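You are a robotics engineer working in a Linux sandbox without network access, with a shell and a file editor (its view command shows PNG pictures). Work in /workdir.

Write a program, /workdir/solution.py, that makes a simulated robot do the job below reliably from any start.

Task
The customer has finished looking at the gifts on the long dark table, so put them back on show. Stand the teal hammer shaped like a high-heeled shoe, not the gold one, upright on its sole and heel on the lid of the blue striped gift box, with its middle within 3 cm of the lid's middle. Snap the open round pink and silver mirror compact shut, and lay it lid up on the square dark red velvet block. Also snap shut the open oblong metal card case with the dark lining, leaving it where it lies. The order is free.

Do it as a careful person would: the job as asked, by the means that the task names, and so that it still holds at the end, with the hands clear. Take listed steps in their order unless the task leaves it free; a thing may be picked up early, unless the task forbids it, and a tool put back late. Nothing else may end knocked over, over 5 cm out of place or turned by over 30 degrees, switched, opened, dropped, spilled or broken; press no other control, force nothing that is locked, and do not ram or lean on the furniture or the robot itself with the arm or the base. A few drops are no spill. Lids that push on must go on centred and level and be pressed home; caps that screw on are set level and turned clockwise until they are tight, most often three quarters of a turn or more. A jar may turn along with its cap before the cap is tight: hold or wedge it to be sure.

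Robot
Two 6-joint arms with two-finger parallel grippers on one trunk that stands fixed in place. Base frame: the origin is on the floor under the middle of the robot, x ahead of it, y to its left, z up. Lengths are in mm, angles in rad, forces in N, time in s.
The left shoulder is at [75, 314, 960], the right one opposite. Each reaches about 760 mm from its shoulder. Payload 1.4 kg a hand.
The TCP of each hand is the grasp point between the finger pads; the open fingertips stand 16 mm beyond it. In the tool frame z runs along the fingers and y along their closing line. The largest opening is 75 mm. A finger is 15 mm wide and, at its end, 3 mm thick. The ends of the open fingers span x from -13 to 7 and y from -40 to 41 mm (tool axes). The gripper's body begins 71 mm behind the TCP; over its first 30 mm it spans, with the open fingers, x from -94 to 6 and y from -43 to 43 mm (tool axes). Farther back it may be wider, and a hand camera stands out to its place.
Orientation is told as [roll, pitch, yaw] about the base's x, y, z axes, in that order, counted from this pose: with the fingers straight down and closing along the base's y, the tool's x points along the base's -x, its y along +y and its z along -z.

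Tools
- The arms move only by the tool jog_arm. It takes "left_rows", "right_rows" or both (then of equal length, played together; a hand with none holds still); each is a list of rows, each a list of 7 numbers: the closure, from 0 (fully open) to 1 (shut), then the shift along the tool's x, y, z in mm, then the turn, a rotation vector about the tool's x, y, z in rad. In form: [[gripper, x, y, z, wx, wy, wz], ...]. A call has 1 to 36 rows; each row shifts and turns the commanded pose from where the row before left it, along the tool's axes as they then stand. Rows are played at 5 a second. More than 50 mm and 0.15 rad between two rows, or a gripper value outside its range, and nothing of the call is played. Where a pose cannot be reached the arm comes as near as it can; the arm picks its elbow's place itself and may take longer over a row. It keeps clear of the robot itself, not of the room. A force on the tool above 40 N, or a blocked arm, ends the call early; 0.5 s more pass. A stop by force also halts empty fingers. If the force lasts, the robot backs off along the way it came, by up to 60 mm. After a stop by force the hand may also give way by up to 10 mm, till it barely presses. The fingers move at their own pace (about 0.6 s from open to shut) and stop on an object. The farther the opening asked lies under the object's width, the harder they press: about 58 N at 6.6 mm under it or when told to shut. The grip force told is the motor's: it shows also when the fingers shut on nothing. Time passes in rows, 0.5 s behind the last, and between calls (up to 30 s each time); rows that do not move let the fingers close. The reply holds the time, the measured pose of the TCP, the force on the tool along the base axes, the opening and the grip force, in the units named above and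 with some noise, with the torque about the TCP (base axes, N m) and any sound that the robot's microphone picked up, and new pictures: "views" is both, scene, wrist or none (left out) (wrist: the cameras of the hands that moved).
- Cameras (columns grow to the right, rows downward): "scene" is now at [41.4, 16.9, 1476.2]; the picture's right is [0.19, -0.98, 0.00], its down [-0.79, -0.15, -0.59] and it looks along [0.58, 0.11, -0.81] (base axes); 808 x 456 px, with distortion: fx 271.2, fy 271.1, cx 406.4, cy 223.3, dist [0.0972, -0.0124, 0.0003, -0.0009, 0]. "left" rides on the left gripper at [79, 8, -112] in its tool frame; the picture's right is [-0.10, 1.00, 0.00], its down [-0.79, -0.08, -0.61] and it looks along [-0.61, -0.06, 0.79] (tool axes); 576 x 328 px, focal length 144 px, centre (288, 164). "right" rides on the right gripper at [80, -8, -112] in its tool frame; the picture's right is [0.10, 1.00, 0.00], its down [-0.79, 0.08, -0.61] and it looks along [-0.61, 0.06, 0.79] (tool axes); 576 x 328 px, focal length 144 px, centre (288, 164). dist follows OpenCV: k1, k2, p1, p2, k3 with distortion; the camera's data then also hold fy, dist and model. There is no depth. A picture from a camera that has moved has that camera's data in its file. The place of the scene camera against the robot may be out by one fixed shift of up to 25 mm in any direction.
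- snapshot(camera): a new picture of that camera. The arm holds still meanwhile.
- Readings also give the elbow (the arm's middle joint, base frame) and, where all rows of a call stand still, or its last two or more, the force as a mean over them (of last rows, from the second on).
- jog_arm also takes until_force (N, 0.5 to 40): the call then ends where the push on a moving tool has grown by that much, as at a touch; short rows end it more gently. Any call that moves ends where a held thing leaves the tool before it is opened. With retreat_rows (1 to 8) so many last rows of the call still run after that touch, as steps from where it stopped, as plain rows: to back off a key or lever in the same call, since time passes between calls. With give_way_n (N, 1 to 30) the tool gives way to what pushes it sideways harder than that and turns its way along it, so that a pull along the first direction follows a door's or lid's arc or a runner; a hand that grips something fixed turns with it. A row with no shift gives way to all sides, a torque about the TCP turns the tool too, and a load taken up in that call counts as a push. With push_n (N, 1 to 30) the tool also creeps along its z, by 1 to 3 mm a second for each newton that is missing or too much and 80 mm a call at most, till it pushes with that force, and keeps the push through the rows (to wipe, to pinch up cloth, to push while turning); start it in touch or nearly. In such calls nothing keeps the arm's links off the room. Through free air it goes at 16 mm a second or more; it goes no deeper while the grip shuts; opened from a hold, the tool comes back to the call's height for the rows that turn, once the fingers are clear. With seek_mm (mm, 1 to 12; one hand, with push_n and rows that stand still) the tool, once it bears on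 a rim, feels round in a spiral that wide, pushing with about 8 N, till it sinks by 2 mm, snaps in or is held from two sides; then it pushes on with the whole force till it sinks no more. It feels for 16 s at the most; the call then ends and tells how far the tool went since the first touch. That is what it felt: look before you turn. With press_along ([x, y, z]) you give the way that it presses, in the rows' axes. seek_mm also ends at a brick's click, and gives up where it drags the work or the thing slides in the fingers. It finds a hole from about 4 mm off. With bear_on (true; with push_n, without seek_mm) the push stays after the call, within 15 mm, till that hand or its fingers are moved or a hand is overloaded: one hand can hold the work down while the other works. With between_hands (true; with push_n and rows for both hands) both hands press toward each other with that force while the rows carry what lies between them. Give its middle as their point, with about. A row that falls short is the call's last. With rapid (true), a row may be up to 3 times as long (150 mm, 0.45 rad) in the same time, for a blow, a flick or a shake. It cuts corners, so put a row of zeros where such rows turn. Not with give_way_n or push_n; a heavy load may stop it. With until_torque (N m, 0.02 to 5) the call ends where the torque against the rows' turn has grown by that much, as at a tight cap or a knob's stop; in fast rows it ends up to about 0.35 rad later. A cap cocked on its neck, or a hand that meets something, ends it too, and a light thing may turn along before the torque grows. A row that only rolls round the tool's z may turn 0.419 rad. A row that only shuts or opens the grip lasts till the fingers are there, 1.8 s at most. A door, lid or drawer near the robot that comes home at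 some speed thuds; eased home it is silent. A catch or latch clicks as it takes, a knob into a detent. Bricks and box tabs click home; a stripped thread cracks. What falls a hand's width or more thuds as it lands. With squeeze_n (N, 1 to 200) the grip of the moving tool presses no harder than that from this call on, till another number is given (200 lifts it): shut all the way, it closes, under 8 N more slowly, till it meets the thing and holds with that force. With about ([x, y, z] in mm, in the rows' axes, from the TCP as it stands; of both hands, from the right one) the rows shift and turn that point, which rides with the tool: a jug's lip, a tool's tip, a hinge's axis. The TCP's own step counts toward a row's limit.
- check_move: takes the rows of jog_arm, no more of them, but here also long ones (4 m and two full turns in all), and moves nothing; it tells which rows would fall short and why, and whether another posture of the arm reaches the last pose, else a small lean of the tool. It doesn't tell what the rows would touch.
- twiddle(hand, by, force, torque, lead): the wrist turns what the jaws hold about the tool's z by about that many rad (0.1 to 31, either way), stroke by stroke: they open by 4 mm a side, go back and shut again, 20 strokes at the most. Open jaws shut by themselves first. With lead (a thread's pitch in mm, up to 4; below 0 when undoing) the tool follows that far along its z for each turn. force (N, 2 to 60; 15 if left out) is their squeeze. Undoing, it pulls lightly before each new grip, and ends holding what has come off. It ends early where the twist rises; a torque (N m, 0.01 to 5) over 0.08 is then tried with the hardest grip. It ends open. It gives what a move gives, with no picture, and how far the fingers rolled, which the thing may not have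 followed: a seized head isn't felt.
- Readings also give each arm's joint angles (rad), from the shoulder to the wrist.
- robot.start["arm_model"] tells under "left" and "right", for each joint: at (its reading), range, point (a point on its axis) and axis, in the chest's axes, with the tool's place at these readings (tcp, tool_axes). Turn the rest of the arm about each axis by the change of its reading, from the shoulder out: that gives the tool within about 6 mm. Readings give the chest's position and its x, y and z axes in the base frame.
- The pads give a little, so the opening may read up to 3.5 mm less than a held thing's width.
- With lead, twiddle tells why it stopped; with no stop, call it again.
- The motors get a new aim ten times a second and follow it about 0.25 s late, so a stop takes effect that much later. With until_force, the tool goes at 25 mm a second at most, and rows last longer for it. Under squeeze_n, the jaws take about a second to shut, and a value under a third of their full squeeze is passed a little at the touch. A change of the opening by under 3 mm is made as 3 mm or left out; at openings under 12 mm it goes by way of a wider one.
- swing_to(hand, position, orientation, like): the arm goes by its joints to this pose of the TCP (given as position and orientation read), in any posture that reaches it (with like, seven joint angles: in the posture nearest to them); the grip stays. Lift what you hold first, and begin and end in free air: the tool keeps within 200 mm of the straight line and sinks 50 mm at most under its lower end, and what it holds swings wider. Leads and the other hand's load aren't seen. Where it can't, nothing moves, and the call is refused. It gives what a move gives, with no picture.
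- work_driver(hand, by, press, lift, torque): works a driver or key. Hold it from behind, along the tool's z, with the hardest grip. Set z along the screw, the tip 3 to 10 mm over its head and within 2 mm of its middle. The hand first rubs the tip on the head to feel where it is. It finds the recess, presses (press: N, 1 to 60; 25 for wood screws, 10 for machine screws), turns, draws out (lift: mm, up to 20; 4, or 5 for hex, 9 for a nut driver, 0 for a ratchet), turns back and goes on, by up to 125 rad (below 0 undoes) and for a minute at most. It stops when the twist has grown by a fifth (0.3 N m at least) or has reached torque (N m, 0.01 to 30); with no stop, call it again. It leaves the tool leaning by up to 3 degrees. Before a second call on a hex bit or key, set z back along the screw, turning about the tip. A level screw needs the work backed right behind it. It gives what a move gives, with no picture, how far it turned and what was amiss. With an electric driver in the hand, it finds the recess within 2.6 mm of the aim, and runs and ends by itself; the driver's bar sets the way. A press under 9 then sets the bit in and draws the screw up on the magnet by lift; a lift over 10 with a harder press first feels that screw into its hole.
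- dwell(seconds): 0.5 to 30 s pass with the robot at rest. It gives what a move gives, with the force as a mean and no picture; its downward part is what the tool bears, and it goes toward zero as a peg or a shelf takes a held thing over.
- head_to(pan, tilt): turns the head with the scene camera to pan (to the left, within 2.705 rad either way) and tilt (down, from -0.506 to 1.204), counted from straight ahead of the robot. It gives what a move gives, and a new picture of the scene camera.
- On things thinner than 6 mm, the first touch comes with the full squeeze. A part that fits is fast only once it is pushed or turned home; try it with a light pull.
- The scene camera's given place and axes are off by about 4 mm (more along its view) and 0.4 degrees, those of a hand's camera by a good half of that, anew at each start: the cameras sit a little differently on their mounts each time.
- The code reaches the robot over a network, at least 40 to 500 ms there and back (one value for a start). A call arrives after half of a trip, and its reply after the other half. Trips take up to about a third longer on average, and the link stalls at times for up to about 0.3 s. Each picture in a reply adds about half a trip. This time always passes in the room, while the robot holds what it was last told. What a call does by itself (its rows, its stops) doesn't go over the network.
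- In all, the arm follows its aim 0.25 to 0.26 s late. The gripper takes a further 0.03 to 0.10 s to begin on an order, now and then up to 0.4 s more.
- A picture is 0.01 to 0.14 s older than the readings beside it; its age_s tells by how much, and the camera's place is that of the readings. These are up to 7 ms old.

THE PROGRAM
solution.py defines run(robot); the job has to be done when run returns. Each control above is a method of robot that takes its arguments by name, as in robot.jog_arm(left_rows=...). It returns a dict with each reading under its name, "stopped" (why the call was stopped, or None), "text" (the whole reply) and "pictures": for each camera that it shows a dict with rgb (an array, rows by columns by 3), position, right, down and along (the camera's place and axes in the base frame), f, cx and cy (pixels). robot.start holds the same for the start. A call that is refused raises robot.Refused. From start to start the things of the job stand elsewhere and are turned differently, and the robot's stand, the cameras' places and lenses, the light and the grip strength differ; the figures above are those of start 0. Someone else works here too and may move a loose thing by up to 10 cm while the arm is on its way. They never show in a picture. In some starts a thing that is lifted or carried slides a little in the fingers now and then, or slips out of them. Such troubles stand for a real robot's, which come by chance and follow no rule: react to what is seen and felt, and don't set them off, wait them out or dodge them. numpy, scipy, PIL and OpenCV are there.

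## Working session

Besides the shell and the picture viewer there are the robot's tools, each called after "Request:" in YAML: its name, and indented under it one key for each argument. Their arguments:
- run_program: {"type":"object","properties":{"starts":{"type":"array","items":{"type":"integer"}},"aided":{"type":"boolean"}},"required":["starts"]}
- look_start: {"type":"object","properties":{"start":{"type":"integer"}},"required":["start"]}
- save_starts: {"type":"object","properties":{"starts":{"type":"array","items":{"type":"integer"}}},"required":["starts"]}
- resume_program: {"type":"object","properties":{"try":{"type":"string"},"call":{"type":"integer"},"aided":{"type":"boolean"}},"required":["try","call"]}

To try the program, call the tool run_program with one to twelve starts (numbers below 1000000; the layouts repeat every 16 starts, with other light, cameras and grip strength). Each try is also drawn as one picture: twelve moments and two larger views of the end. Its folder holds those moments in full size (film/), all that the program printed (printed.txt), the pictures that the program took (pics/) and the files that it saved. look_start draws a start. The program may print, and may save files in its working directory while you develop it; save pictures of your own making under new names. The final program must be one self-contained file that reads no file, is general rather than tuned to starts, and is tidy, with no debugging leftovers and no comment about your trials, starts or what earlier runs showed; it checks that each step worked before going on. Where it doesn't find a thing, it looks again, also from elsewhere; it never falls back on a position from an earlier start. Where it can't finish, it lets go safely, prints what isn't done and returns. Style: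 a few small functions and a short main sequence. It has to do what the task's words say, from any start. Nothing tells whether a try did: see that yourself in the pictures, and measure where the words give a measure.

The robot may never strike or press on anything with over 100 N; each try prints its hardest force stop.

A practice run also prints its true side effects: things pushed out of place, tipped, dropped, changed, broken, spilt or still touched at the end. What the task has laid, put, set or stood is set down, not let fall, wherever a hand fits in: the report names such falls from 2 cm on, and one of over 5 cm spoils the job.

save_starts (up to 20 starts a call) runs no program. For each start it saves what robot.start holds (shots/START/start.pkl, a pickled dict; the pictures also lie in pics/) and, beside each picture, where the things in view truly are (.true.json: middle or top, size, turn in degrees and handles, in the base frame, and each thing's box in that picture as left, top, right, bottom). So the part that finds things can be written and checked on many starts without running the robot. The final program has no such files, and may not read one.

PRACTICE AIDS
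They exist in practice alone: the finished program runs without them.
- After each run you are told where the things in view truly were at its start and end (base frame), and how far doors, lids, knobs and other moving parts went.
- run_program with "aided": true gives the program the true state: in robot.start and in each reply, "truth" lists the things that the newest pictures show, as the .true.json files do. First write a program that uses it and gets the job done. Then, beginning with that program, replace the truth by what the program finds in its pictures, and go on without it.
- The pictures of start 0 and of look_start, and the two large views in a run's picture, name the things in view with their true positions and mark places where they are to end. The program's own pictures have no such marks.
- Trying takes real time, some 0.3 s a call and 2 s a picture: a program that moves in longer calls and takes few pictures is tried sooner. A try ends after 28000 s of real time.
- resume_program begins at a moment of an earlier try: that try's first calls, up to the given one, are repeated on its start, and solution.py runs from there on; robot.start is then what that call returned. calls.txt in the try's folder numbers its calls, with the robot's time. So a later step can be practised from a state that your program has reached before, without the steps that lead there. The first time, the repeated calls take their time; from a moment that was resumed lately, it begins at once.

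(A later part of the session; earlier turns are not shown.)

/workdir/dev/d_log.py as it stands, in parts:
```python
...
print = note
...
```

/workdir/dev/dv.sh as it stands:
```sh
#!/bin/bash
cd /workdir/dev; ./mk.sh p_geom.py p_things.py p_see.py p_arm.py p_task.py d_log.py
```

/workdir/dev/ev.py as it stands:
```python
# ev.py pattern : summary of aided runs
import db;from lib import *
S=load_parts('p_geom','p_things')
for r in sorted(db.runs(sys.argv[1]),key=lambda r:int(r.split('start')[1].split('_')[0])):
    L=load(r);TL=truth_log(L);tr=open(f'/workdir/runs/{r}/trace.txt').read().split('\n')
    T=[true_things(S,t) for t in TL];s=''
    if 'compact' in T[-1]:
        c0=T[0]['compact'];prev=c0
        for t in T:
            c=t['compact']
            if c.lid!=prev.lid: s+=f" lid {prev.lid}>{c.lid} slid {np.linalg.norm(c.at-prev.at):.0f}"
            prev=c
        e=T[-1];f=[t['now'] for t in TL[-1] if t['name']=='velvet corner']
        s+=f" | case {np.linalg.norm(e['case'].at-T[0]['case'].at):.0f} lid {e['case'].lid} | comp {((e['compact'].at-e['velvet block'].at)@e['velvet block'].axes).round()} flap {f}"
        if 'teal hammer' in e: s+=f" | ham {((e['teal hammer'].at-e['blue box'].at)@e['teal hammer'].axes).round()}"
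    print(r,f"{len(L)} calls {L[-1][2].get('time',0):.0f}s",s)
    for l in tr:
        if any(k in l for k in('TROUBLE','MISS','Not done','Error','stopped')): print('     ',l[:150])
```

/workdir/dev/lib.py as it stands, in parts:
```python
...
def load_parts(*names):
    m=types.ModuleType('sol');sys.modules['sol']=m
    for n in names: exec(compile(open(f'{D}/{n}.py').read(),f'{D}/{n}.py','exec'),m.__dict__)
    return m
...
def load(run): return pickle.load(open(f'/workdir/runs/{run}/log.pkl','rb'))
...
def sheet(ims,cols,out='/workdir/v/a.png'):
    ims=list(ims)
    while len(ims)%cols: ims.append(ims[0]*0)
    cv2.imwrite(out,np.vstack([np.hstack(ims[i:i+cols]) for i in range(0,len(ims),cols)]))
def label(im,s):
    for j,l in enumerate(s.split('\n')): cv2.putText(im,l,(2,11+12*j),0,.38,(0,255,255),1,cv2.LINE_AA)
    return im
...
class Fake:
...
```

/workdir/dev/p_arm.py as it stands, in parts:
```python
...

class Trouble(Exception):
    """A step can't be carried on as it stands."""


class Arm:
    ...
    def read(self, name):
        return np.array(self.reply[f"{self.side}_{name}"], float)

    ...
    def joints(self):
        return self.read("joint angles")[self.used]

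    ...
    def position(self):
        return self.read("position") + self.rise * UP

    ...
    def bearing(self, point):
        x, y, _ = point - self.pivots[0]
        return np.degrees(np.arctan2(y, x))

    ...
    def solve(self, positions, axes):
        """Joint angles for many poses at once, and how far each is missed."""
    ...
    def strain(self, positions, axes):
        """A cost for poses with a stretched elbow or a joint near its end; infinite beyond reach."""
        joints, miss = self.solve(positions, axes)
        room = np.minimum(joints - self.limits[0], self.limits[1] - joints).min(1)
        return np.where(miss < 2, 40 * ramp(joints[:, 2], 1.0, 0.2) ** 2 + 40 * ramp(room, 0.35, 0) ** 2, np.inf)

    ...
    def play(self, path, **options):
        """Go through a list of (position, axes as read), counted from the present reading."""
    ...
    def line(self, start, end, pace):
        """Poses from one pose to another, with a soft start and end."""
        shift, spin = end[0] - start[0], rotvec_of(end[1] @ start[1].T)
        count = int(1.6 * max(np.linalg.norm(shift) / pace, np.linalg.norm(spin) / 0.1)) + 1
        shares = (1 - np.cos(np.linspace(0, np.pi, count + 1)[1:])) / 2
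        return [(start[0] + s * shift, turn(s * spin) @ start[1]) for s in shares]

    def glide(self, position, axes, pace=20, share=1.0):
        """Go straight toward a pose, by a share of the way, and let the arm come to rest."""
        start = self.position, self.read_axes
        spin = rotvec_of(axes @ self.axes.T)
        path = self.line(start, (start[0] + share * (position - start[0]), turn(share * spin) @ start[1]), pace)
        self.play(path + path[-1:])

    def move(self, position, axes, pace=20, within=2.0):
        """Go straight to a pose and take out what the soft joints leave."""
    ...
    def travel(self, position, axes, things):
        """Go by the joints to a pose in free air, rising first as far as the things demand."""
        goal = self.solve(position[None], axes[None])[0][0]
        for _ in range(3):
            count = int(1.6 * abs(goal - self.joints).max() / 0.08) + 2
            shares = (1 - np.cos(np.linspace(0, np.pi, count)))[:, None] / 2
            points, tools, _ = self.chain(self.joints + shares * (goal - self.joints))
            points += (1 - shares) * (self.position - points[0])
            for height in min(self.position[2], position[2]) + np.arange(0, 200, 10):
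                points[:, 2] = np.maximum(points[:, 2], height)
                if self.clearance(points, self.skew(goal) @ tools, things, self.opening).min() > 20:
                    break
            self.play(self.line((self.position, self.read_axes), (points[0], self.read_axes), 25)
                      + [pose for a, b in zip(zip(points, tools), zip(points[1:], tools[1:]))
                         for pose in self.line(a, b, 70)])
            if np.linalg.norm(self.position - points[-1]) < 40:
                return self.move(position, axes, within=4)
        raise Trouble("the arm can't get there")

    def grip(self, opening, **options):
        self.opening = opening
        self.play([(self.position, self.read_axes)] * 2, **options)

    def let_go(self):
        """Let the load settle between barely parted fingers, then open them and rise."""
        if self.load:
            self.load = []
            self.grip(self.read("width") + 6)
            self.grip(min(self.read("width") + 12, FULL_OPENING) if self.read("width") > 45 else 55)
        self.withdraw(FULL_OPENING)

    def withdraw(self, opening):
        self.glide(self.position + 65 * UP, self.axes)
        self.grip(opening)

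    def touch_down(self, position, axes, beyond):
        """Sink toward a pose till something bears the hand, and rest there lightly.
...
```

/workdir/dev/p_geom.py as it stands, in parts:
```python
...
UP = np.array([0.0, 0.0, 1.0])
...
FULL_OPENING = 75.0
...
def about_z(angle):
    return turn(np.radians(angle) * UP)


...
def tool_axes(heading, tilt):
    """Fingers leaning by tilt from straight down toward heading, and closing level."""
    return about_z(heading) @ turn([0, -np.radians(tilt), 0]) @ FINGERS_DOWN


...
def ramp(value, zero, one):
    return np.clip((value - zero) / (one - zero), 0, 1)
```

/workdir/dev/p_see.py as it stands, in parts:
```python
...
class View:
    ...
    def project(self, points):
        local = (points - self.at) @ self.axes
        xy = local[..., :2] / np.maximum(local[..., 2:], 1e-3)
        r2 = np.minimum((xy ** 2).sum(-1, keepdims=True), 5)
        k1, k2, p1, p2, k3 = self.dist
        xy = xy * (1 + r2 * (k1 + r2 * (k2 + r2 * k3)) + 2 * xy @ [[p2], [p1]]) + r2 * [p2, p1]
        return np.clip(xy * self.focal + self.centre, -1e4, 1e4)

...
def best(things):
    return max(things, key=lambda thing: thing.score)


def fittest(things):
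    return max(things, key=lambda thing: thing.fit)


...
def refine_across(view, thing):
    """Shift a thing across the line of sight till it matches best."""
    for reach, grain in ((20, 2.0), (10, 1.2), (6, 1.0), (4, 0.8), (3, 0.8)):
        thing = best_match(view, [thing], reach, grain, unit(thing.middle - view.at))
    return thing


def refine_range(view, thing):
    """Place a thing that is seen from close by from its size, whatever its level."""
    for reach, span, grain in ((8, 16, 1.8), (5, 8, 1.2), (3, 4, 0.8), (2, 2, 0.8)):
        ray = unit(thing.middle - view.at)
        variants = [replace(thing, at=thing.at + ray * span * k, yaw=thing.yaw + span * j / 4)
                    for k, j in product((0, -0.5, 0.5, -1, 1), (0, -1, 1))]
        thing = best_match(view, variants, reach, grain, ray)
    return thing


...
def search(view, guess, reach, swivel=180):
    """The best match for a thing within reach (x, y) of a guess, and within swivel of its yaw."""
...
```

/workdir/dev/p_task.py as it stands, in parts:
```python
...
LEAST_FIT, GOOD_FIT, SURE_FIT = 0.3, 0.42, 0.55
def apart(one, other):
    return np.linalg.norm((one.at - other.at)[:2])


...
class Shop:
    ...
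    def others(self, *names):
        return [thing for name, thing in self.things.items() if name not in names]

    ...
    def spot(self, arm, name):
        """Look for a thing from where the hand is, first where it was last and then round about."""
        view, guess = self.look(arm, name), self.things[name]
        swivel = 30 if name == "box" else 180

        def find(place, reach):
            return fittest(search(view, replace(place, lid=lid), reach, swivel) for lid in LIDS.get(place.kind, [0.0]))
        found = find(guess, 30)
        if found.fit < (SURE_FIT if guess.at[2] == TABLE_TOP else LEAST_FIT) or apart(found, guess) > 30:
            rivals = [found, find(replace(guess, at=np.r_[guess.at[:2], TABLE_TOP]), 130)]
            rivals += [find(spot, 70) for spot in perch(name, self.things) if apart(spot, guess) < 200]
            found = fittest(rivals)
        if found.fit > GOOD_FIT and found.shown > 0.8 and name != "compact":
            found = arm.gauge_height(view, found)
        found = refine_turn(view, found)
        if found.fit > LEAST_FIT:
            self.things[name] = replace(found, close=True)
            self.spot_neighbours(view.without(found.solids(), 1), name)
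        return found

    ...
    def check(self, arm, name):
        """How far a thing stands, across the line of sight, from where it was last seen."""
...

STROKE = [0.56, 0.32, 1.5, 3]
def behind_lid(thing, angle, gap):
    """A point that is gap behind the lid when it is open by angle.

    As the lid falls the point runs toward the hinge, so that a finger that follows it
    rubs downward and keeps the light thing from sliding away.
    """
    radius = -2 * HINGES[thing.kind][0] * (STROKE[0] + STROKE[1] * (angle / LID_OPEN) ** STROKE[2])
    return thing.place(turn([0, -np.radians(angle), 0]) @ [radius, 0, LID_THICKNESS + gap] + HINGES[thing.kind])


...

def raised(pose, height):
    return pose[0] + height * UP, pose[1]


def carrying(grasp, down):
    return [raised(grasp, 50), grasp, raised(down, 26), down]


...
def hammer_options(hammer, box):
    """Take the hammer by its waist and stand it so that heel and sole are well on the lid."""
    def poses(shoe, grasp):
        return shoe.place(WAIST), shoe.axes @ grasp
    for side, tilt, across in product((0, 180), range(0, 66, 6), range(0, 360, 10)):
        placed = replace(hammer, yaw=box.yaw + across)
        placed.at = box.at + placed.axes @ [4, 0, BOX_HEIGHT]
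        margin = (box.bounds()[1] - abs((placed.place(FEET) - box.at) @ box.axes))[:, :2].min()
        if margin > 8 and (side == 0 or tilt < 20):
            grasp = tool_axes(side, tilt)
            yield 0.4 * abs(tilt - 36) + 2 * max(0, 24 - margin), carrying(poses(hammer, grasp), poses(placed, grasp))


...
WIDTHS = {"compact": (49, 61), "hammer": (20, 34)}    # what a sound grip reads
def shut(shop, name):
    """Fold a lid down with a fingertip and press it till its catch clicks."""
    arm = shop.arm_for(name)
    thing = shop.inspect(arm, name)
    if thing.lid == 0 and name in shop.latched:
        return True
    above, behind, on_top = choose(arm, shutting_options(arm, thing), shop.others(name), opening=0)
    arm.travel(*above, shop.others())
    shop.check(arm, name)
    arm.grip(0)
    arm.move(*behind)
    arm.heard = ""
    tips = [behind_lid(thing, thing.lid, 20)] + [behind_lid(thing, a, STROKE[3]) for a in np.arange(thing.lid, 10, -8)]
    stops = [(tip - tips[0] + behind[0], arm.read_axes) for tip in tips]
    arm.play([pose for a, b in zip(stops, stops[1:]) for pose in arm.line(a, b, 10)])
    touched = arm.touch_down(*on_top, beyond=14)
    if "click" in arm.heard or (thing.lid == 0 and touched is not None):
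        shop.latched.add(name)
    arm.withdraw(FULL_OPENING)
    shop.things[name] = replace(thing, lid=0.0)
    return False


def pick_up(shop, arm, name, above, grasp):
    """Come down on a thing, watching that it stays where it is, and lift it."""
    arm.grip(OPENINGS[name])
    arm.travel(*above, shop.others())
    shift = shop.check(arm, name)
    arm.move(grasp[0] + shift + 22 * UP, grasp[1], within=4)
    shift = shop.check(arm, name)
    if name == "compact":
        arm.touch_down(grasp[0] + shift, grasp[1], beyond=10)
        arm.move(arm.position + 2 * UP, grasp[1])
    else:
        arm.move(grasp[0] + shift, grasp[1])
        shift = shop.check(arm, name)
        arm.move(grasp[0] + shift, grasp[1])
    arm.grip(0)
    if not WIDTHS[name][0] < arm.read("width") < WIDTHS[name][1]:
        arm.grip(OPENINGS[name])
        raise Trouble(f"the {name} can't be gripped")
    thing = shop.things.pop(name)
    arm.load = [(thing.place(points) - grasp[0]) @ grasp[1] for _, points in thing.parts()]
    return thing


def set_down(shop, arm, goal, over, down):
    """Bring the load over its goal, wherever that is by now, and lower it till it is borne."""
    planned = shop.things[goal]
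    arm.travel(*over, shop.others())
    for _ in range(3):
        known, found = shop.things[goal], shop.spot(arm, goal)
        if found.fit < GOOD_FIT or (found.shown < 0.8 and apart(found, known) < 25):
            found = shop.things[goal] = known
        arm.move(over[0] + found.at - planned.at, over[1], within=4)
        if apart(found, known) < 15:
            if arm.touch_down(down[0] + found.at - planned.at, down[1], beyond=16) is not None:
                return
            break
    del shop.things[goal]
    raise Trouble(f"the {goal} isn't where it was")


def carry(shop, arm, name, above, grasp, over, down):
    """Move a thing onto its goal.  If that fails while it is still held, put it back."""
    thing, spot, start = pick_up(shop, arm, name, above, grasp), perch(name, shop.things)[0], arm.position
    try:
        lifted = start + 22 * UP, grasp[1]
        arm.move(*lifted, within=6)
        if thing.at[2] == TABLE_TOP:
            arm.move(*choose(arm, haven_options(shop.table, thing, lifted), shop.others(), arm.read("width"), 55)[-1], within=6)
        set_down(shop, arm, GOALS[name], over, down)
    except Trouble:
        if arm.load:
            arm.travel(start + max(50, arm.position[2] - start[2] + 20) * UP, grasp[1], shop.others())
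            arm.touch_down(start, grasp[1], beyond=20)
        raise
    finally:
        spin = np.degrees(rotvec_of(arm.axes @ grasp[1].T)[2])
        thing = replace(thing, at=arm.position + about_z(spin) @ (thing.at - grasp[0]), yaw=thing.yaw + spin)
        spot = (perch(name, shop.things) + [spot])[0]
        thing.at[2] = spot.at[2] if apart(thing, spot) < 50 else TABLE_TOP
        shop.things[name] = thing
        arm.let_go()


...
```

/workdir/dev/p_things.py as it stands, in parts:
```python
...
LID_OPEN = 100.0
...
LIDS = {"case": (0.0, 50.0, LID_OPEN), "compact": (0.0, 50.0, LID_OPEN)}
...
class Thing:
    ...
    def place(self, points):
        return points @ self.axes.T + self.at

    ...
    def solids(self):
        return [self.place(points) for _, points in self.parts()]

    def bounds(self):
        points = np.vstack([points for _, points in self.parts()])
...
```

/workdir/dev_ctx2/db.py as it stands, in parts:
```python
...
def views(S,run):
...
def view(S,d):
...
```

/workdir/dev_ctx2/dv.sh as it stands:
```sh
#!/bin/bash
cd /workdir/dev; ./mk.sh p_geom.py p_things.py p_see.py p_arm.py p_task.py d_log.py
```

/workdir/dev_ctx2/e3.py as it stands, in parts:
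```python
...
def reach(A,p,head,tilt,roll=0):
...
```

```bash
cd /workdir/dev; cat > t12.py <<'E'
from lib import *
S=load_parts('p_geom','p_things','p_see','p_arm','p_task')
L=load('009_start3');r=Fake(L[0][2]);A={s:S.Arm(r,s) for s in('left','right')};a=A['left']
print(a.limits.round(2),a.pivots.round(),a.tcp.round())
for bx in((723,80),(678,80),(640,-66)):
  box=S.Thing('blue box',np.array([*bx,760.]),-90);print(bx)
  for yaw in(-30,-40,-50,-60):
    for back in(0,12):
      h=S.Thing('teal hammer',box.at+[0,0,73]+S.about_z(yaw)@[4,0,0]-back*S.about_z(a.bearing(box.at))[:,0],yaw)
      m=(box.bounds()[1]-abs((h.place(S.FEET)-box.at)@box.axes))[:,:2].min(1)
      tilts=(36,42,48,54,60);P=np.array([h.place(S.WAIST)+[0,0,20]]*5);R=np.array([S.tool_axes(yaw,t) for t in tilts]);q,miss=a.solve(P,R)
      print('  yaw',yaw,'back',back,'margins',m.round(),'q3',np.where(miss<2,q[:,2],-1).round(2),'room',np.minimum(q-a.limits[0],a.limits[1]-q).min(1).round(2))
E
python3 t12.py
```

```text
[[-2.58 -1.54  0.03 -1.54  0.03 -2.06]
 [ 3.02  2.06  3.05  1.54  3.11  2.06]] [[  60.  300.  919.]
 [  79.  305.  960.]
 [ 108.  314. 1222.]
 [ 350.  382. 1235.]
 [ 388.  393. 1161.]
 [ 350.  382. 1126.]] [305. 383. 995.]
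(723, 80)
  yaw -30 back 0 margins [ 4. 17.] q3 [-1.   -1.   -1.    0.76  1.01] room [0.4  0.4  0.19 0.72 0.98]
  yaw -30 back 12 margins [-7. 28.] q3 [-1.   -1.    0.55  0.91  1.13] room [0.4  0.4  0.52 0.88 1.09]
  yaw -40 back 0 margins [11. 21.] q3 [-1.   -1.   -1.    0.56  0.89] room [0.4  0.4  0.4  0.53 0.85]
  yaw -40 back 12 margins [-1. 33.] q3 [-1.   -1.   -1.    0.77  1.02] room [0.4  0.4  0.21 0.74 0.98]
  yaw -50 back 0 margins [19. 28.] q3 [-1.   -1.   -1.   -1.    0.62] room [0.4  0.4  0.4  0.36 0.58]
  yaw -50 back 12 margins [ 7. 39.] q3 [-1.   -1.   -1.    0.4   0.81] room [0.4  0.4  0.4  0.36 0.77]
  yaw -60 back 0 margins [28. 35.] q3 [-1. -1. -1. -1. -1.] room [0.4  0.4  0.4  0.4  0.47]
  yaw -60 back 12 margins [16. 45.] q3 [-1. -1. -1. -1. -1.] room [0.4  0.4  0.4  0.4  0.21]
(678, 80)
  yaw -30 back 0 margins [ 4. 17.] q3 [-1.    0.68  1.    1.21  1.37] room [0.4  0.65 0.96 1.17 1.27]
  yaw -30 back 12 margins [-7. 28.] q3 [0.24 0.85 1.11 1.3  1.45] room [0.21 0.82 1.07 1.27 1.31]
  yaw -40 back 0 margins [11. 21.] q3 [-1.    0.51  0.9   1.12  1.29] room [0.4  0.47 0.86 1.09 1.14]
  yaw -40 back 12 margins [-1. 33.] q3 [-1.    0.74  1.02  1.22  1.38] room [0.3  0.71 0.99 1.18 1.14]
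  yaw -50 back 0 margins [19. 28.] q3 [-1.   -1.    0.69  0.96  1.15] room [0.4  0.32 0.65 0.93 0.96]
  yaw -50 back 12 margins [ 7. 39.] q3 [-1.    0.46  0.86  1.08  1.25] room [0.4  0.42 0.82 1.01 0.96]
  yaw -60 back 0 margins [28. 35.] q3 [-1.   -1.   -1.    0.65  0.91] room [0.4  0.4  0.29 0.62 0.8 ]
  yaw -60 back 12 margins [16. 46.] q3 [-1.   -1.    0.48  0.83  1.03] room [0.4  0.4  0.45 0.79 0.8 ]
(640, -66)
  yaw -30 back 0 margins [ 4. 17.] q3 [-1.   -1.    0.65  0.97  1.17] room [0.17 0.   0.61 0.93 1.14]
  yaw -30 back 12 margins [-6. 27.] q3 [-1.    0.24  0.83  1.09  1.27] room [0.   0.21 0.8  1.05 1.21]
  yaw -40 back 0 margins [11. 21.] q3 [-1.   -1.    0.62  0.95  1.16] room [0.55 0.   0.58 0.91 1.12]
  yaw -40 back 12 margins [ 1. 32.] q3 [-1.   -1.    0.81  1.07  1.25] room [0.4  0.21 0.77 1.03 1.2 ]
  yaw -50 back 0 margins [19. 28.] q3 [-1.   -1.    0.41  0.85  1.08] room [0.54 0.11 0.37 0.82 1.04]
  yaw -50 back 12 margins [ 8. 38.] q3 [-1.   -1.    0.7   0.99  1.18] room [0.56 0.06 0.66 0.95 1.15]
  yaw -60 back 0 margins [28. 35.] q3 [-1.   -1.   -1.    0.63  0.92] room [0.49 0.56 0.05 0.59 0.88]
  yaw -60 back 12 margins [17. 45.] q3 [-1.   -1.    0.3   0.81  1.04] room [0.52 0.54 0.26 0.78 1.01]
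```

```bash
cd /workdir/dev; python3 - <<'E'
def sub(s,a,b):
    assert s.count(a)==1,(s.count(a),a);return s.replace(a,b)
s=open('p_see.py').read()
s=sub(s,'''    for reach, span, grain in ((8, 16, 1.8), (5, 8, 1.2), (3, 4, 0.8), (2, 2, 0.8)):
''','''    for reach, span, grain in [(8, 16, 1.8)] * 3 + [(5, 8, 1.2), (3, 4, 0.8), (2, 2, 0.8)]:
''')
open('p_see.py','w').write(s)

s=open('p_arm.py').read()
s=sub(s,'''class Trouble(Exception):''','''def raised(pose, height):
    """The pose higher up, and a little drawn back if the fingers lean, which eases the reach."""
    return pose[0] + height * (UP - pose[1][:, 2] * [0.5, 0.5, 0]), pose[1]


class Trouble(Exception):''')
s=sub(s,"40 * ramp(joints[:, 2], 1.0, 0.2) ** 2","100 * ramp(joints[:, 2], 1.2, 0.3) ** 2")
s=sub(s,'''things, self.opening).min() > 20:
                    break
            self.play(self.line((self.position, self.read_axes), (points[0], self.read_axes), 25)
                      + [pose for a, b in zip(zip(points, tools), zip(points[1:], tools[1:]))
                         for pose in self.line(a, b, 70)])
''','''things, self.opening).min() > 34:
                    break
            if points[0, 2] > self.position[2] + 6:
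                self.move(points[0], self.axes, pace=25, within=12)
            poses = [(self.position, self.read_axes)] + list(zip(points, tools))[1:]
            self.play([pose for a, b in zip(poses, poses[1:]) for pose in self.line(a, b, 70)])
''')
s=sub(s,'''        """Let the load settle between barely parted fingers, then open them and rise."""
        if self.load:
            self.load = []
            self.grip(self.read("width") + 6)
            self.grip(min(self.read("width") + 12, FULL_OPENING) if self.read("width") > 45 else 55)
        self.withdraw(FULL_OPENING)

    def withdraw(self, opening):
        self.glide(self.position + 65 * UP, self.axes)
        self.grip(opening)
''','''        """Let the load settle between barely parted fingers, then open them and rise."""
        if self.load:
            self.load, width = [], self.read("width")
            self.grip(width + 6)
            self.grip(np.clip(width + 18, 55, FULL_OPENING))
        self.withdraw()

    def withdraw(self):
        self.glide(*raised((self.position, self.axes), 65))
        self.grip(FULL_OPENING)
''')
open('p_arm.py','w').write(s)

s=open('p_task.py').read()
s=sub(s,'''            return fittest(search(view, replace(place, lid=lid), reach, swivel) for lid in LIDS.get(place.kind, [0.0]))''',
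'''            return best(search(view, replace(place, lid=lid), reach, swivel) for lid in LIDS.get(place.kind, [0.0]))''')
s=sub(s,'found.shown > 0.8 and name != "compact"','found.shown > 0.55 and name != "compact"')
s=sub(s,'''STROKE = [0.56, 0.32, 1.5, 3]
''','')
s=sub(s,"(STROKE[0] + STROKE[1] * (angle / LID_OPEN) ** STROKE[2])","(0.56 + 0.32 * (angle / LID_OPEN) ** 1.5)")
s=sub(s,'''def raised(pose, height):
    return pose[0] + height * UP, pose[1]


''','')
s=sub(s,"raised(down, 26)","raised(down, 42)")
s=sub(s,'''range(0, 66, 6), range(0, 360, 10))''','''range(0, 66, 6), range(0, 360, 5))''')
s=sub(s,'''            yield 0.4 * abs(tilt - 36) + 2 * max(0, 24 - margin), carrying(poses(hammer, grasp), poses(placed, grasp))''',
'''            yield (0.5 * abs(tilt - 36) + 0.1 * max(0, 26 - margin) ** 2,
                   carrying(poses(hammer, grasp), poses(placed, grasp)))''')
s=sub(s,'''    arm.move(*behind)
    arm.heard = ""
    tips = [behind_lid(thing, thing.lid, 20)] + [behind_lid(thing, a, STROKE[3]) for a in np.arange(thing.lid, 10, -8)]
    stops = [(tip - tips[0] + behind[0], arm.read_axes) for tip in tips]
    arm.play([pose for a, b in zip(stops, stops[1:]) for pose in arm.line(a, b, 10)])
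''','''    arm.move(*behind)
    shop.check(arm, name)
    arm.heard = ""
    for angle in np.arange(thing.lid, 10, -14):
        arm.glide(behind[0] + behind_lid(thing, angle, 3) - behind_lid(thing, thing.lid, 20), behind[1], 10, 0.9)
''')
s=sub(s,"    arm.withdraw(FULL_OPENING)\n    shop.things[name] = replace(thing, lid=0.0)","    arm.withdraw()\n    shop.things[name] = replace(thing, lid=0.0)")
s=sub(s,"arm.withdraw(FULL_OPENING)","arm.withdraw()")
s=sub(s,'''    arm.move(grasp[0] + shift + 22 * UP, grasp[1], within=4)
''','''    arm.move(*raised((grasp[0] + shift, grasp[1]), 22), within=4)
''')
s=sub(s,'''    arm.grip(0)
    if not WIDTHS''','''    arm.rise += grasp[0][2] - arm.position[2]
    arm.grip(0)
    if not WIDTHS''')
a=s.index("def set_down");b=s.index("def carry(")
s=s[:a]+'''def set_down(shop, arm, goal, over, down):
    """Bring the load over its goal, wherever that is by now, and lower it till it is borne."""
    def follow(pose):
        spin = about_z((found.yaw - planned.yaw + 45) % 90 - 45)
        return found.at + spin @ (pose[0] - planned.at), spin @ pose[1]
    planned = found = shop.things[goal]
    for _ in range(3):
        arm.travel(*follow(over), shop.others())
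        known, found = found, shop.spot(arm, goal)
        if apart(found, known) < 22 and found.fit > LEAST_FIT:
            if arm.touch_down(*follow(down), beyond=16) is None:
                break
            return
        if found.fit < GOOD_FIT:
            break
    del shop.things[goal]
    raise Trouble(f"the {goal} isn't where it was")


'''+s[b:]
open('p_task.py','w').write(s)
E
grep -n "def touch_down" -A22 p_arm.py
```

```text
218:    def touch_down(self, position, axes, beyond):
219-        """Sink toward a pose till something bears the hand, and rest there lightly.
220-
221-        Gives the height of the touch over the pose, or None if there was none so far past it.
222-        """
223-        if self.position[2] > position[2] + 16:
224-            self.glide(position + 12 * UP, axes, pace=10)
225-        lag = 0.0
226-        while (height := self.position[2] - position[2]) > -beyond:
227-            if lag > 7 + np.clip(height, 0, 10):
228-                self.glide(self.position + lag * UP, self.axes)
229-                return height
230-            if lag < 3:
231-                self.glide(np.r_[position[:2], self.position[2] - 4 / 0.7], axes, share=0.7)
232-            else:
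233-                self.glide(self.position - 4 * UP, self.axes)
234-            lag = max(0.0, lag + 3.5 - (position[2] + height - self.position[2]))
235-        return None
```

```bash
cd /workdir/dev; ./dv.sh
```

```text
1091 ../solution.py
```

Request:
run_program:
  starts: [3,8,11,12,13,14,15]
  aided: true

```text
start 3: the program ran to its end; ended at 338 s after 177 calls; force stops 0; side effects: none; picture: runs/011_start3/film.png
truly, at the start (base frame, mm): shoe hammer middle [686.0, 121.0, 798.0], turned 0.0 degrees; stock box lid middle [640.0, -66.0, 823.0], turned -90.0 degrees; pink mirror compact lid middle [546.0, -388.0, 793.0], turned to 100.1 degrees (shut 0.0, open 115.0); mirror compact middle [513.0, -378.0, 763.0], turned -107.0 degrees; velvet plinth middle [714.0, -361.0, 775.0], turned 146.0 degrees; teal card case lid middle [480.0, -23.0, 803.0], turned to 100.0 degrees (shut 0.0, open 115.0); shoe hammer middle [605.0, 304.0, 798.0], turned 0.0 degrees; card case middle [480.0, -66.0, 765.0], turned -90.0 degrees; stock box lid middle [600.0, -526.0, 815.0], turned -89.0 degrees
truly, at the end (base frame, mm): shoe hammer middle [653.0, -76.0, 871.0], turned -54.0 degrees; stock box lid middle [640.0, -66.0, 823.0], turned -90.0 degrees; pink mirror compact lid middle [717.0, -361.0, 800.0], turned to -0.0 degrees (shut 0.0, open 115.0); mirror compact middle [717.0, -361.0, 793.0], turned -100.0 degrees; velvet plinth middle [714.0, -361.0, 775.0], turned 146.0 degrees; teal card case lid middle [480.0, -67.0, 773.0], turned to -0.0 degrees (shut 0.0, open 115.0)
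truly, parts that move: pink mirror compact lid turns from 0 (shut) to 115 (open) degrees: 100.1 at the start, -0 to 100.1 on the way, -0 at the end; teal card case lid turns from 0 (shut) to 115 (open) degrees: 100 at the start, -0 to 100 on the way, -0 at the end; velvet corner turns from 0 (shut) to 26 (open) degrees: 14 at the start, 14 to 14 on the way, 14 at the end; brass tack slides from 0 (shut) to 9 (open) mm: 0 at the start, 0 to 0 on the way, 0 at the end

start 8: the program ran to its end; ended at 388 s after 192 calls; force stops 0; side effects: none; picture: runs/011_start8/film.png
truly, at the start (base frame, mm): shoe hammer middle [435.0, 381.0, 798.0], turned 0.0 degrees; stock box lid middle [540.0, 220.0, 823.0], turned -90.0 degrees; pink mirror compact lid middle [443.0, -171.0, 793.0], turned to 100.1 degrees (shut 0.0, open 115.0); mirror compact middle [436.0, -137.0, 763.0], turned -168.0 degrees; velvet plinth middle [409.0, 28.0, 775.0], turned -63.0 degrees; teal card case lid middle [380.0, 263.0, 803.0], turned to 100.0 degrees (shut 0.0, open 115.0); card case middle [380.0, 220.0, 765.0], turned -90.0 degrees; velvet corner middle [450.0, 14.0, 791.0], turned to 14.0 degrees (shut 0.0, open 26.0); stock box middle [540.0, 220.0, 794.0], turned -90.0 degrees
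truly, at the end (base frame, mm): shoe hammer middle [547.0, 210.0, 871.0], turned -66.0 degrees; stock box lid middle [540.0, 222.0, 823.0], turned -90.0 degrees; pink mirror compact lid middle [403.0, 35.0, 800.0], turned to -0.0 degrees (shut 0.0, open 115.0); mirror compact middle [403.0, 35.0, 793.0], turned 170.0 degrees; velvet plinth middle [409.0, 28.0, 775.0], turned -63.0 degrees; teal card case lid middle [380.0, 219.0, 773.0], turned to -0.0 degrees (shut 0.0, open 115.0); shoe hammer middle [505.0, 590.0, 798.0], turned 0.0 degrees; order pad middle [420.0, 776.0, 766.0], turned -86.0 degrees; stock box lid middle [500.0, -476.0, 815.0], turned -89.0 degrees; stock box middle [500.0, -476.0, 790.0], turned -89.0 degrees
truly, parts that move: pink mirror compact lid turns from 0 (shut) to 115 (open) degrees: 100.1 at the start, -0 to 100.1 on the way, -0 at the end; teal card case lid turns from 0 (shut) to 115 (open) degrees: 100 at the start, -0 to 100 on the way, -0 at the end; velvet corner turns from 0 (shut) to 26 (open) degrees: 14 at the start, 13.9 to 14 on the way, 13.9 at the end; brass tack slides from 0 (shut) to 9 (open) mm: 0 at the start, 0 to 0 on the way, 0 at the end

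start 11: the program ran to its end; ended at 331 s after 175 calls; force stops 0; side effects: none; picture: runs/011_start11/film.png
truly, at the start (base frame, mm): shoe hammer middle [541.0, 379.0, 798.0], turned 0.0 degrees; stock box lid middle [678.0, 80.0, 823.0], turned -90.0 degrees; pink mirror compact lid middle [618.0, -178.0, 793.0], turned to 100.1 degrees (shut 0.0, open 115.0); mirror compact middle [603.0, -146.0, 763.0], turned -155.0 degrees; velvet plinth middle [687.0, -290.0, 775.0], turned 52.0 degrees; teal card case lid middle [518.0, 123.0, 803.0], turned to 100.0 degrees (shut 0.0, open 115.0); shoe hammer middle [643.0, 450.0, 798.0], turned 0.0 degrees; card case middle [518.0, 80.0, 765.0], turned -90.0 degrees; order pad middle [470.0, 726.0, 766.0], turned -86.0 degrees; velvet corner middle [682.0, -247.0, 791.0], turned to 14.0 degrees (shut 0.0, open 26.0)
truly, at the end (base frame, mm): shoe hammer middle [688.0, 71.0, 871.0], turned -57.0 degrees; stock box lid middle [678.0, 80.0, 823.0], turned -90.0 degrees; pink mirror compact lid middle [620.0, -315.0, 800.0], turned to -0.0 degrees (shut 0.0, open 115.0); mirror compact middle [619.0, -315.0, 793.0], turned 107.0 degrees; velvet plinth middle [618.0, -310.0, 775.0], turned 48.0 degrees; teal card case lid middle [517.0, 80.0, 773.0], turned to -0.0 degrees (shut 0.0, open 115.0); order pad middle [470.0, 726.0, 766.0], turned -86.0 degrees; stock box lid middle [550.0, -526.0, 815.0], turned -89.0 degrees
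truly, parts that move: pink mirror compact lid turns from 0 (shut) to 115 (open) degrees: 100.1 at the start, -0 to 100.1 on the way, -0 at the end; teal card case lid turns from 0 (shut) to 115 (open) degrees: 100 at the start, -0 to 100 on the way, -0 at the end; velvet corner turns from 0 (shut) to 26 (open) degrees: 14 at the start, 14 to 14 on the way, 14 at the end; brass tack slides from 0 (shut) to 9 (open) mm: 0 at the start, 0 to 0 on the way, 0 at the end

start 12: the program ran to its end; ended at 551 s after 312 calls; force stops 0; side effects: none; picture: runs/011_start12/film.png
truly, at the start (base frame, mm): shoe hammer middle [522.0, 268.0, 798.0], turned 0.0 degrees; stock box lid middle [590.0, 89.0, 823.0], turned -90.0 degrees; pink mirror compact lid middle [380.0, -253.0, 793.0], turned to 100.1 degrees (shut 0.0, open 115.0); mirror compact middle [415.0, -247.0, 763.0], turned 99.0 degrees; velvet plinth middle [461.0, -116.0, 775.0], turned 11.0 degrees; teal card case lid middle [430.0, 132.0, 803.0], turned to 100.0 degrees (shut 0.0, open 115.0); velvet corner middle [486.0, -80.0, 791.0], turned to 14.0 degrees (shut 0.0, open 26.0); shoe hammer middle [555.0, 459.0, 798.0], turned 0.0 degrees; card case middle [430.0, 89.0, 765.0], turned -90.0 degrees; stock box lid middle [550.0, -476.0, 815.0], turned -89.0 degrees; stock box middle [590.0, 89.0, 794.0], turned -90.0 degrees
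truly, at the end (base frame, mm): shoe hammer middle [599.0, 78.0, 871.0], turned -57.0 degrees; stock box lid middle [591.0, 89.0, 823.0], turned -90.0 degrees; pink mirror compact lid middle [380.0, -253.0, 793.0], turned to 100.1 degrees (shut 0.0, open 115.0); mirror compact middle [415.0, -247.0, 763.0], turned 99.0 degrees; velvet plinth middle [461.0, -116.0, 775.0], turned 11.0 degrees; teal card case lid middle [430.0, 88.0, 773.0], turned to -0.0 degrees (shut 0.0, open 115.0); order pad middle [470.0, 776.0, 766.0], turned -86.0 degrees; shoe hammer middle [555.0, 459.0, 798.0], turned 0.0 degrees
truly, parts that move: pink mirror compact lid turns from 0 (shut) to 115 (open) degrees: 100.1 at the start, 100.1 to 100.1 on the way, 100.1 at the end; teal card case lid turns from 0 (shut) to 115 (open) degrees: 100 at the start, -0 to 100 on the way, -0 at the end; velvet corner turns from 0 (shut) to 26 (open) degrees: 14 at the start, 14 to 14 on the way, 14 at the end; brass tack slides from 0 (shut) to 9 (open) mm: 0 at the start, 0 to 0 on the way, 0 at the end

start 13: the program ran to its end; ended at 420 s after 243 calls; force stops 0; side effects: none; picture: runs/011_start13/film.png
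truly, at the start (base frame, mm): shoe hammer middle [573.0, 205.0, 798.0], turned 0.0 degrees; stock box lid middle [723.0, 80.0, 823.0], turned -90.0 degrees; pink mirror compact lid middle [629.0, -27.0, 793.0], turned to 100.1 degrees (shut 0.0, open 115.0); mirror compact middle [594.0, -30.0, 763.0], turned -85.0 degrees; velvet plinth middle [698.0, -154.0, 775.0], turned 101.0 degrees; teal card case lid middle [563.0, 123.0, 803.0], turned to 100.0 degrees (shut 0.0, open 115.0); card case middle [563.0, 80.0, 765.0], turned -90.0 degrees; order pad middle [520.0, 726.0, 766.0], turned -86.0 degrees; shoe hammer middle [688.0, 450.0, 798.0], turned 0.0 degrees
truly, at the end (base frame, mm): shoe hammer middle [727.0, 74.0, 871.0], turned -47.0 degrees; stock box lid middle [723.0, 80.0, 823.0], turned -90.0 degrees; pink mirror compact lid middle [704.0, -160.0, 800.0], turned to -0.0 degrees (shut 0.0, open 115.0); velvet plinth middle [698.0, -154.0, 775.0], turned 101.0 degrees; teal card case lid middle [563.0, 123.0, 803.0], turned to 100.0 degrees (shut 0.0, open 115.0)
truly, parts that move: pink mirror compact lid turns from 0 (shut) to 115 (open) degrees: 100.1 at the start, -0 to 100.1 on the way, -0 at the end; teal card case lid turns from 0 (shut) to 115 (open) degrees: 100 at the start, 100 to 100 on the way, 100 at the end; velvet corner turns from 0 (shut) to 26 (open) degrees: 14 at the start, 14 to 14 on the way, 14 at the end; brass tack slides from 0 (shut) to 9 (open) mm: 0 at the start, 0 to 0 on the way, 0 at the end

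start 14: the program ran to its end; ended at 369 s after 196 calls; force stops 0; side effects: none; picture: runs/011_start14/film.png
truly, at the start (base frame, mm): shoe hammer middle [618.0, 253.0, 798.0], turned 0.0 degrees; stock box lid middle [590.0, 91.0, 823.0], turned -90.0 degrees; pink mirror compact lid middle [465.0, -46.0, 793.0], turned to 100.1 degrees (shut 0.0, open 115.0); mirror compact middle [463.0, -11.0, 763.0], turned -177.0 degrees; velvet plinth middle [586.0, -113.0, 775.0], turned -167.0 degrees; teal card case lid middle [430.0, 134.0, 803.0], turned to 100.0 degrees (shut 0.0, open 115.0); velvet corner middle [563.0, -150.0, 791.0], turned to 14.0 degrees (shut 0.0, open 26.0); shoe hammer middle [555.0, 461.0, 798.0], turned 0.0 degrees; card case middle [430.0, 91.0, 765.0], turned -90.0 degrees; stock box middle [590.0, 91.0, 794.0], turned -90.0 degrees; order pad middle [470.0, 776.0, 766.0], turned -86.0 degrees
truly, at the end (base frame, mm): shoe hammer middle [594.0, 89.0, 871.0], turned -61.0 degrees; stock box lid middle [590.0, 91.0, 823.0], turned -90.0 degrees; pink mirror compact lid middle [596.0, -108.0, 800.0], turned to -0.0 degrees (shut 0.0, open 115.0); mirror compact middle [596.0, -108.0, 793.0], turned 151.0 degrees; velvet plinth middle [586.0, -113.0, 775.0], turned -167.0 degrees; teal card case lid middle [430.0, 91.0, 773.0], turned to -0.0 degrees (shut 0.0, open 115.0); order pad middle [470.0, 776.0, 766.0], turned -86.0 degrees
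truly, parts that move: pink mirror compact lid turns from 0 (shut) to 115 (open) degrees: 100.1 at the start, -0 to 100.1 on the way, -0 at the end; teal card case lid turns from 0 (shut) to 115 (open) degrees: 100 at the start, -0 to 100 on the way, -0 at the end; velvet corner turns from 0 (shut) to 26 (open) degrees: 14 at the start, 14 to 14 on the way, 14 at the end; brass tack slides from 0 (shut) to 9 (open) mm: 0 at the start, 0 to 0 on the way, 0 at the end

start 15: the program ran to its end; ended at 609 s after 320 calls; force stops 0; side effects: none; picture: runs/011_start15/film.png
truly, at the start (base frame, mm): shoe hammer middle [454.0, 485.0, 798.0], turned 0.0 degrees; stock box lid middle [540.0, 201.0, 823.0], turned -90.0 degrees; pink mirror compact lid middle [441.0, 35.0, 793.0], turned to 100.1 degrees (shut 0.0, open 115.0); mirror compact middle [465.0, 10.0, 763.0], turned 44.0 degrees; velvet plinth middle [627.0, 36.0, 775.0], turned 40.0 degrees; teal card case lid middle [380.0, 244.0, 803.0], turned to 100.0 degrees (shut 0.0, open 115.0); card case middle [380.0, 201.0, 765.0], turned -90.0 degrees; shoe hammer middle [505.0, 571.0, 798.0], turned 0.0 degrees; stock box middle [540.0, 201.0, 794.0], turned -90.0 degrees; order pad middle [420.0, 776.0, 766.0], turned -86.0 degrees; velvet corner middle [631.0, 79.0, 791.0], turned to 14.0 degrees (shut 0.0, open 26.0)
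truly, at the end (base frame, mm): shoe hammer middle [548.0, 195.0, 871.0], turned -59.0 degrees; stock box lid middle [541.0, 201.0, 823.0], turned -90.0 degrees; pink mirror compact lid middle [441.0, 35.0, 793.0], turned to 100.1 degrees (shut 0.0, open 115.0); mirror compact middle [465.0, 10.0, 763.0], turned 44.0 degrees; velvet plinth middle [627.0, 36.0, 775.0], turned 40.0 degrees; teal card case lid middle [380.0, 200.0, 773.0], turned to -0.0 degrees (shut 0.0, open 115.0); shoe hammer middle [505.0, 571.0, 798.0], turned 0.0 degrees; order pad middle [420.0, 776.0, 766.0], turned -86.0 degrees; stock box lid middle [500.0, -476.0, 815.0], turned -89.0 degrees; stock box middle [500.0, -476.0, 790.0], turned -89.0 degrees
truly, parts that move: pink mirror compact lid turns from 0 (shut) to 115 (open) degrees: 100.1 at the start, 100.1 to 100.1 on the way, 100.1 at the end; teal card case lid turns from 0 (shut) to 115 (open) degrees: 100 at the start, -0 to 100 on the way, -0 at the end; velvet corner turns from 0 (shut) to 26 (open) degrees: 14 at the start, 14 to 14 on the way, 14 at the end
```

```bash
cd /workdir/dev; python3 ev.py '011*'
```

```text
011_start3 178 calls 338s  lid 100>81 slid 1 lid 81>78 slid 1 lid 78>71 slid 0 lid 71>57 slid 0 lid 57>41 slid 0 lid 41>27 slid 0 lid 27>19 slid 0 lid 19>14 slid 0 lid 14>8 slid 0 lid 8>6 slid 0 lid 6>0 slid 0 | case 1 lid 0 | comp [-2. -2. 30.] flap [14.0] | ham [16.  5. 73.]
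      152 MISS left [ 6.3 -2.8  4.2]
011_start8 193 calls 388s  lid 100>99 slid 0 lid 99>85 slid 1 lid 85>73 slid 0 lid 73>59 slid 0 lid 59>46 slid 0 lid 46>36 slid 1 lid 36>23 slid 0 lid 23>11 slid 1 lid 11>4 slid 0 lid 4>0 slid 0 | case 1 lid 0 | comp [-9. -2. 30.] flap [13.9] | ham [14.  2. 73.]
      132 TROUBLE the hammer isn't where it was
      160 MISS left [-6.4 -0.6 -5.4]
      162 MISS left [ 6.7 -1.1  6.1]
011_start11 176 calls 331s  lid 100>89 slid 5 lid 89>86 slid 10 lid 86>80 slid 0 lid 80>75 slid 3 lid 75>64 slid 1 lid 64>46 slid 1 lid 46>18 slid 0 lid 18>0 slid 1 | case 1 lid 0 | comp [-3. -4. 30.] flap [14.0] | ham [13.  3. 73.]
011_start12 313 calls 551s  | case 1 lid 0 | comp [ -70. -120.    0.] flap [14.0] | ham [14.  1. 73.]
      51 TROUBLE the compact isn't where it was
      63 TROUBLE the compact isn't where it was
      75 TROUBLE the compact isn't where it was
      87 TROUBLE the compact isn't where it was
      99 TROUBLE the compact isn't where it was
      111 TROUBLE the compact isn't where it was
      123 TROUBLE the compact isn't where it was
      135 TROUBLE the compact isn't where it was
      137 Not done: shutting the compact: the compact isn't where it was.
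      153 TROUBLE the compact isn't where it was
      168 TROUBLE the compact isn't where it was
      183 TROUBLE the compact isn't where it was
      198 TROUBLE the compact isn't where it was
      213 TROUBLE the compact isn't where it was
      228 TROUBLE the compact isn't where it was
      244 TROUBLE the compact isn't where it was
      259 TROUBLE the compact isn't where it was
      261 Not done: laying the compact on the velvet block: the compact isn't where it was.
      289 MISS left [ 2.7 -0.9 11.6]
011_start13 244 calls 420s  lid 100>94 slid 2 lid 94>48 slid 0 lid 48>22 slid 0 lid 22>8 slid 0 lid 8>5 slid 0 lid 5>0 slid 0 | case 0 lid 100 | comp [-8. -5. 30.] flap [14.0] | ham [ 7. -1. 73.]
      17 TROUBLE the case isn't where it was
      29 TROUBLE the case isn't where it was
      42 TROUBLE the case isn't where it was
      56 TROUBLE the case isn't where it was
      68 TROUBLE the case isn't where it was
      80 TROUBLE the case isn't where it was
      92 TROUBLE the case isn't where it was
      106 TROUBLE the case isn't where it was
      108 Not done: shutting the card case: the case isn't where it was.
      222 MISS left [ 7.5 -1.6  2.3]
011_start14 197 calls 369s  lid 100>87 slid 3 lid 87>75 slid 0 lid 75>62 slid 0 lid 62>46 slid 0 lid 46>40 slid 0 lid 40>18 slid 0 lid 18>11 slid 0 lid 11>0 slid 0 | case 0 lid 0 | comp [-11.  -3.  30.] flap [14.0] | ham [ 4.  3. 73.]
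      148   ! stopped in row 3 (left hand): the held thing left the tool; the commanded pose is now the measured one
      150 TROUBLE it slipped out of the fingers
011_start15 321 calls 609s  | case 1 lid 0 | comp [-141.   84.    0.] flap [14.0] | ham [ 9.  3. 73.]
      51 TROUBLE the compact isn't where it was
      65 TROUBLE the compact isn't where it was
      77 TROUBLE the compact isn't where it was
      89 TROUBLE the compact isn't where it was
      104 TROUBLE the compact isn't where it was
      116 TROUBLE the compact isn't where it was
      128 TROUBLE the compact isn't where it was
      141 TROUBLE the compact isn't where it was
      143 Not done: shutting the compact: the compact isn't where it was.
      159 TROUBLE the compact isn't where it was
      174 TROUBLE the compact isn't where it was
      190 TROUBLE the compact isn't where it was
      207 TROUBLE the compact isn't where it was
      224 TROUBLE the compact isn't where it was
      239 TROUBLE the compact isn't where it was
      254 TROUBLE the compact isn't where it was
      269 TROUBLE the compact isn't where it was
      271 Not done: laying the compact on the velvet block: the compact isn't where it was.
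      297 MISS left [ 2.1  1.8 11.4]
```

```bash
cd /workdir/dev; python3 - <<'E'
import db;from lib import *
S=load_parts('p_geom','p_things','p_see','p_arm')
ims=[]
for run,i,kind in(('011_start12',51,'compact'),('011_start13',17,'case'),('011_start15',51,'compact'),('011_start8',132,'teal hammer')):
  for d in db.views(S,run):
    if d['i']==i:
        v=db.view(S,d);t=d['T'][kind];f=S.refine_across(v,t);im=(255*(v.rgb[...,::-1]/255)**.75).astype(np.uint8).copy()
        im[v.free==0,0]=120
        for s in t.solids(): cv2.polylines(im,[cv2.convexHull(np.int32(v.project(s)))],True,(0,255,0),1)
        ims.append(label(im,f"{run} {d['i']} {(f.at-t.at).round()} {f.fit:.2f} {f.shown:.2f}"))
sheet(ims,2)
E
grep -h check ../runs/011_start{3,8,11,14}/trace.txt | tr '\n' ';'; sed -n '/spot hammer/,$p' ../runs/011_start8/trace.txt | head -12
```

```text
12 check case [ 0.3 -1.1  0.2];16 check case [ 0.6 -2.8  0.7];41 check compact [-0.1  2.8  0.1];45 check compact [-0.1  2.8  0.1];76 check compact [1.5 1.3 2.8];79 check compact [1.6 2.1 3.6];134 check hammer [ 0.5 -2.3  2.3];137 check hammer [ 0.6 -0.6  4.3];140 check hammer [ 0.3 -0.3  3.6];14 check case [ 1.   4.6 -2. ];18 check case [ 1.2  3.6 -1.7];48 check compact [ 3.4 -2.5 -0.2];52 check compact [ 3.1 -3.5 -1.2];80 check compact [0.8 1.4 1.1];83 check compact [-1.6  2.8  1.2];145 check hammer [2.2 1.7 4.1];148 check hammer [1.9 1.9 4.2];150 check hammer [2.2 0.7 4.8];14 check case [ 2.2  4.3 -2. ];19 check case [ 2.3  4.1 -2.4];47 check compact [ 1.8 -2.1 -0.2];51 check compact [ 1.3 -1.5 -0.2];84 check compact [ 3.2 -2.4  0.2];86 check compact [ 2.6 -1.9  0.1];137 check hammer [ 3.5 -1.  11.9];140 check hammer [ 2.5 -3.8 12.7];142 check hammer [ 1.2 -3.7 14.9];14 check case [-0.   1.5 -0.9];18 check case [ 0.2  1.3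 -0.9];47 check compact [ 1.8 -2.1 -0.8];51 check compact [ 2.1 -1.7 -0.5];82 check compact [ 2.3 -0.   1.7];85 check compact [ 1.8 -0.4  1.1];136 check hammer [-0.2 -2.6 -0.2];138 check hammer [-0.1 -2.8 -0.2];142 check hammer [ 0.8 -3.6  2.2];161 check hammer [-0.2 -2.6 -0.2];164 check hammer [ 0.1 -2.7  0.6];166 check hammer [ 0.9 -2.9  2.6];127 spot hammer teal hammer (434 381 760) yaw -1 lid 0 fit 0.75 shown 1.00 rise 5.6
127 plan [401. 381. 805.] h-1 t36 [528. 241. 878.] h-61 t36
132 TROUBLE the hammer isn't where it was
137 spot hammer teal hammer (511 364 760) yaw 8 lid 0 fit 0.65 shown 1.00 rise 8.0
140 spot hammer teal hammer (511 363 760) yaw 8 lid 0 fit 0.72 shown 1.00 rise 2.4
140 plan [478. 359. 805.] h7 t36 [531. 242. 878.] h-66 t36
145 check hammer [2.2 1.7 4.1]
148 check hammer [1.9 1.9 4.2]
150 check hammer [2.2 0.7 4.8]
152 picked 28.2
155 plan [480. 388. 827.] h7 t36
160 MISS left [-6.4 -0.6 -5.4]
```

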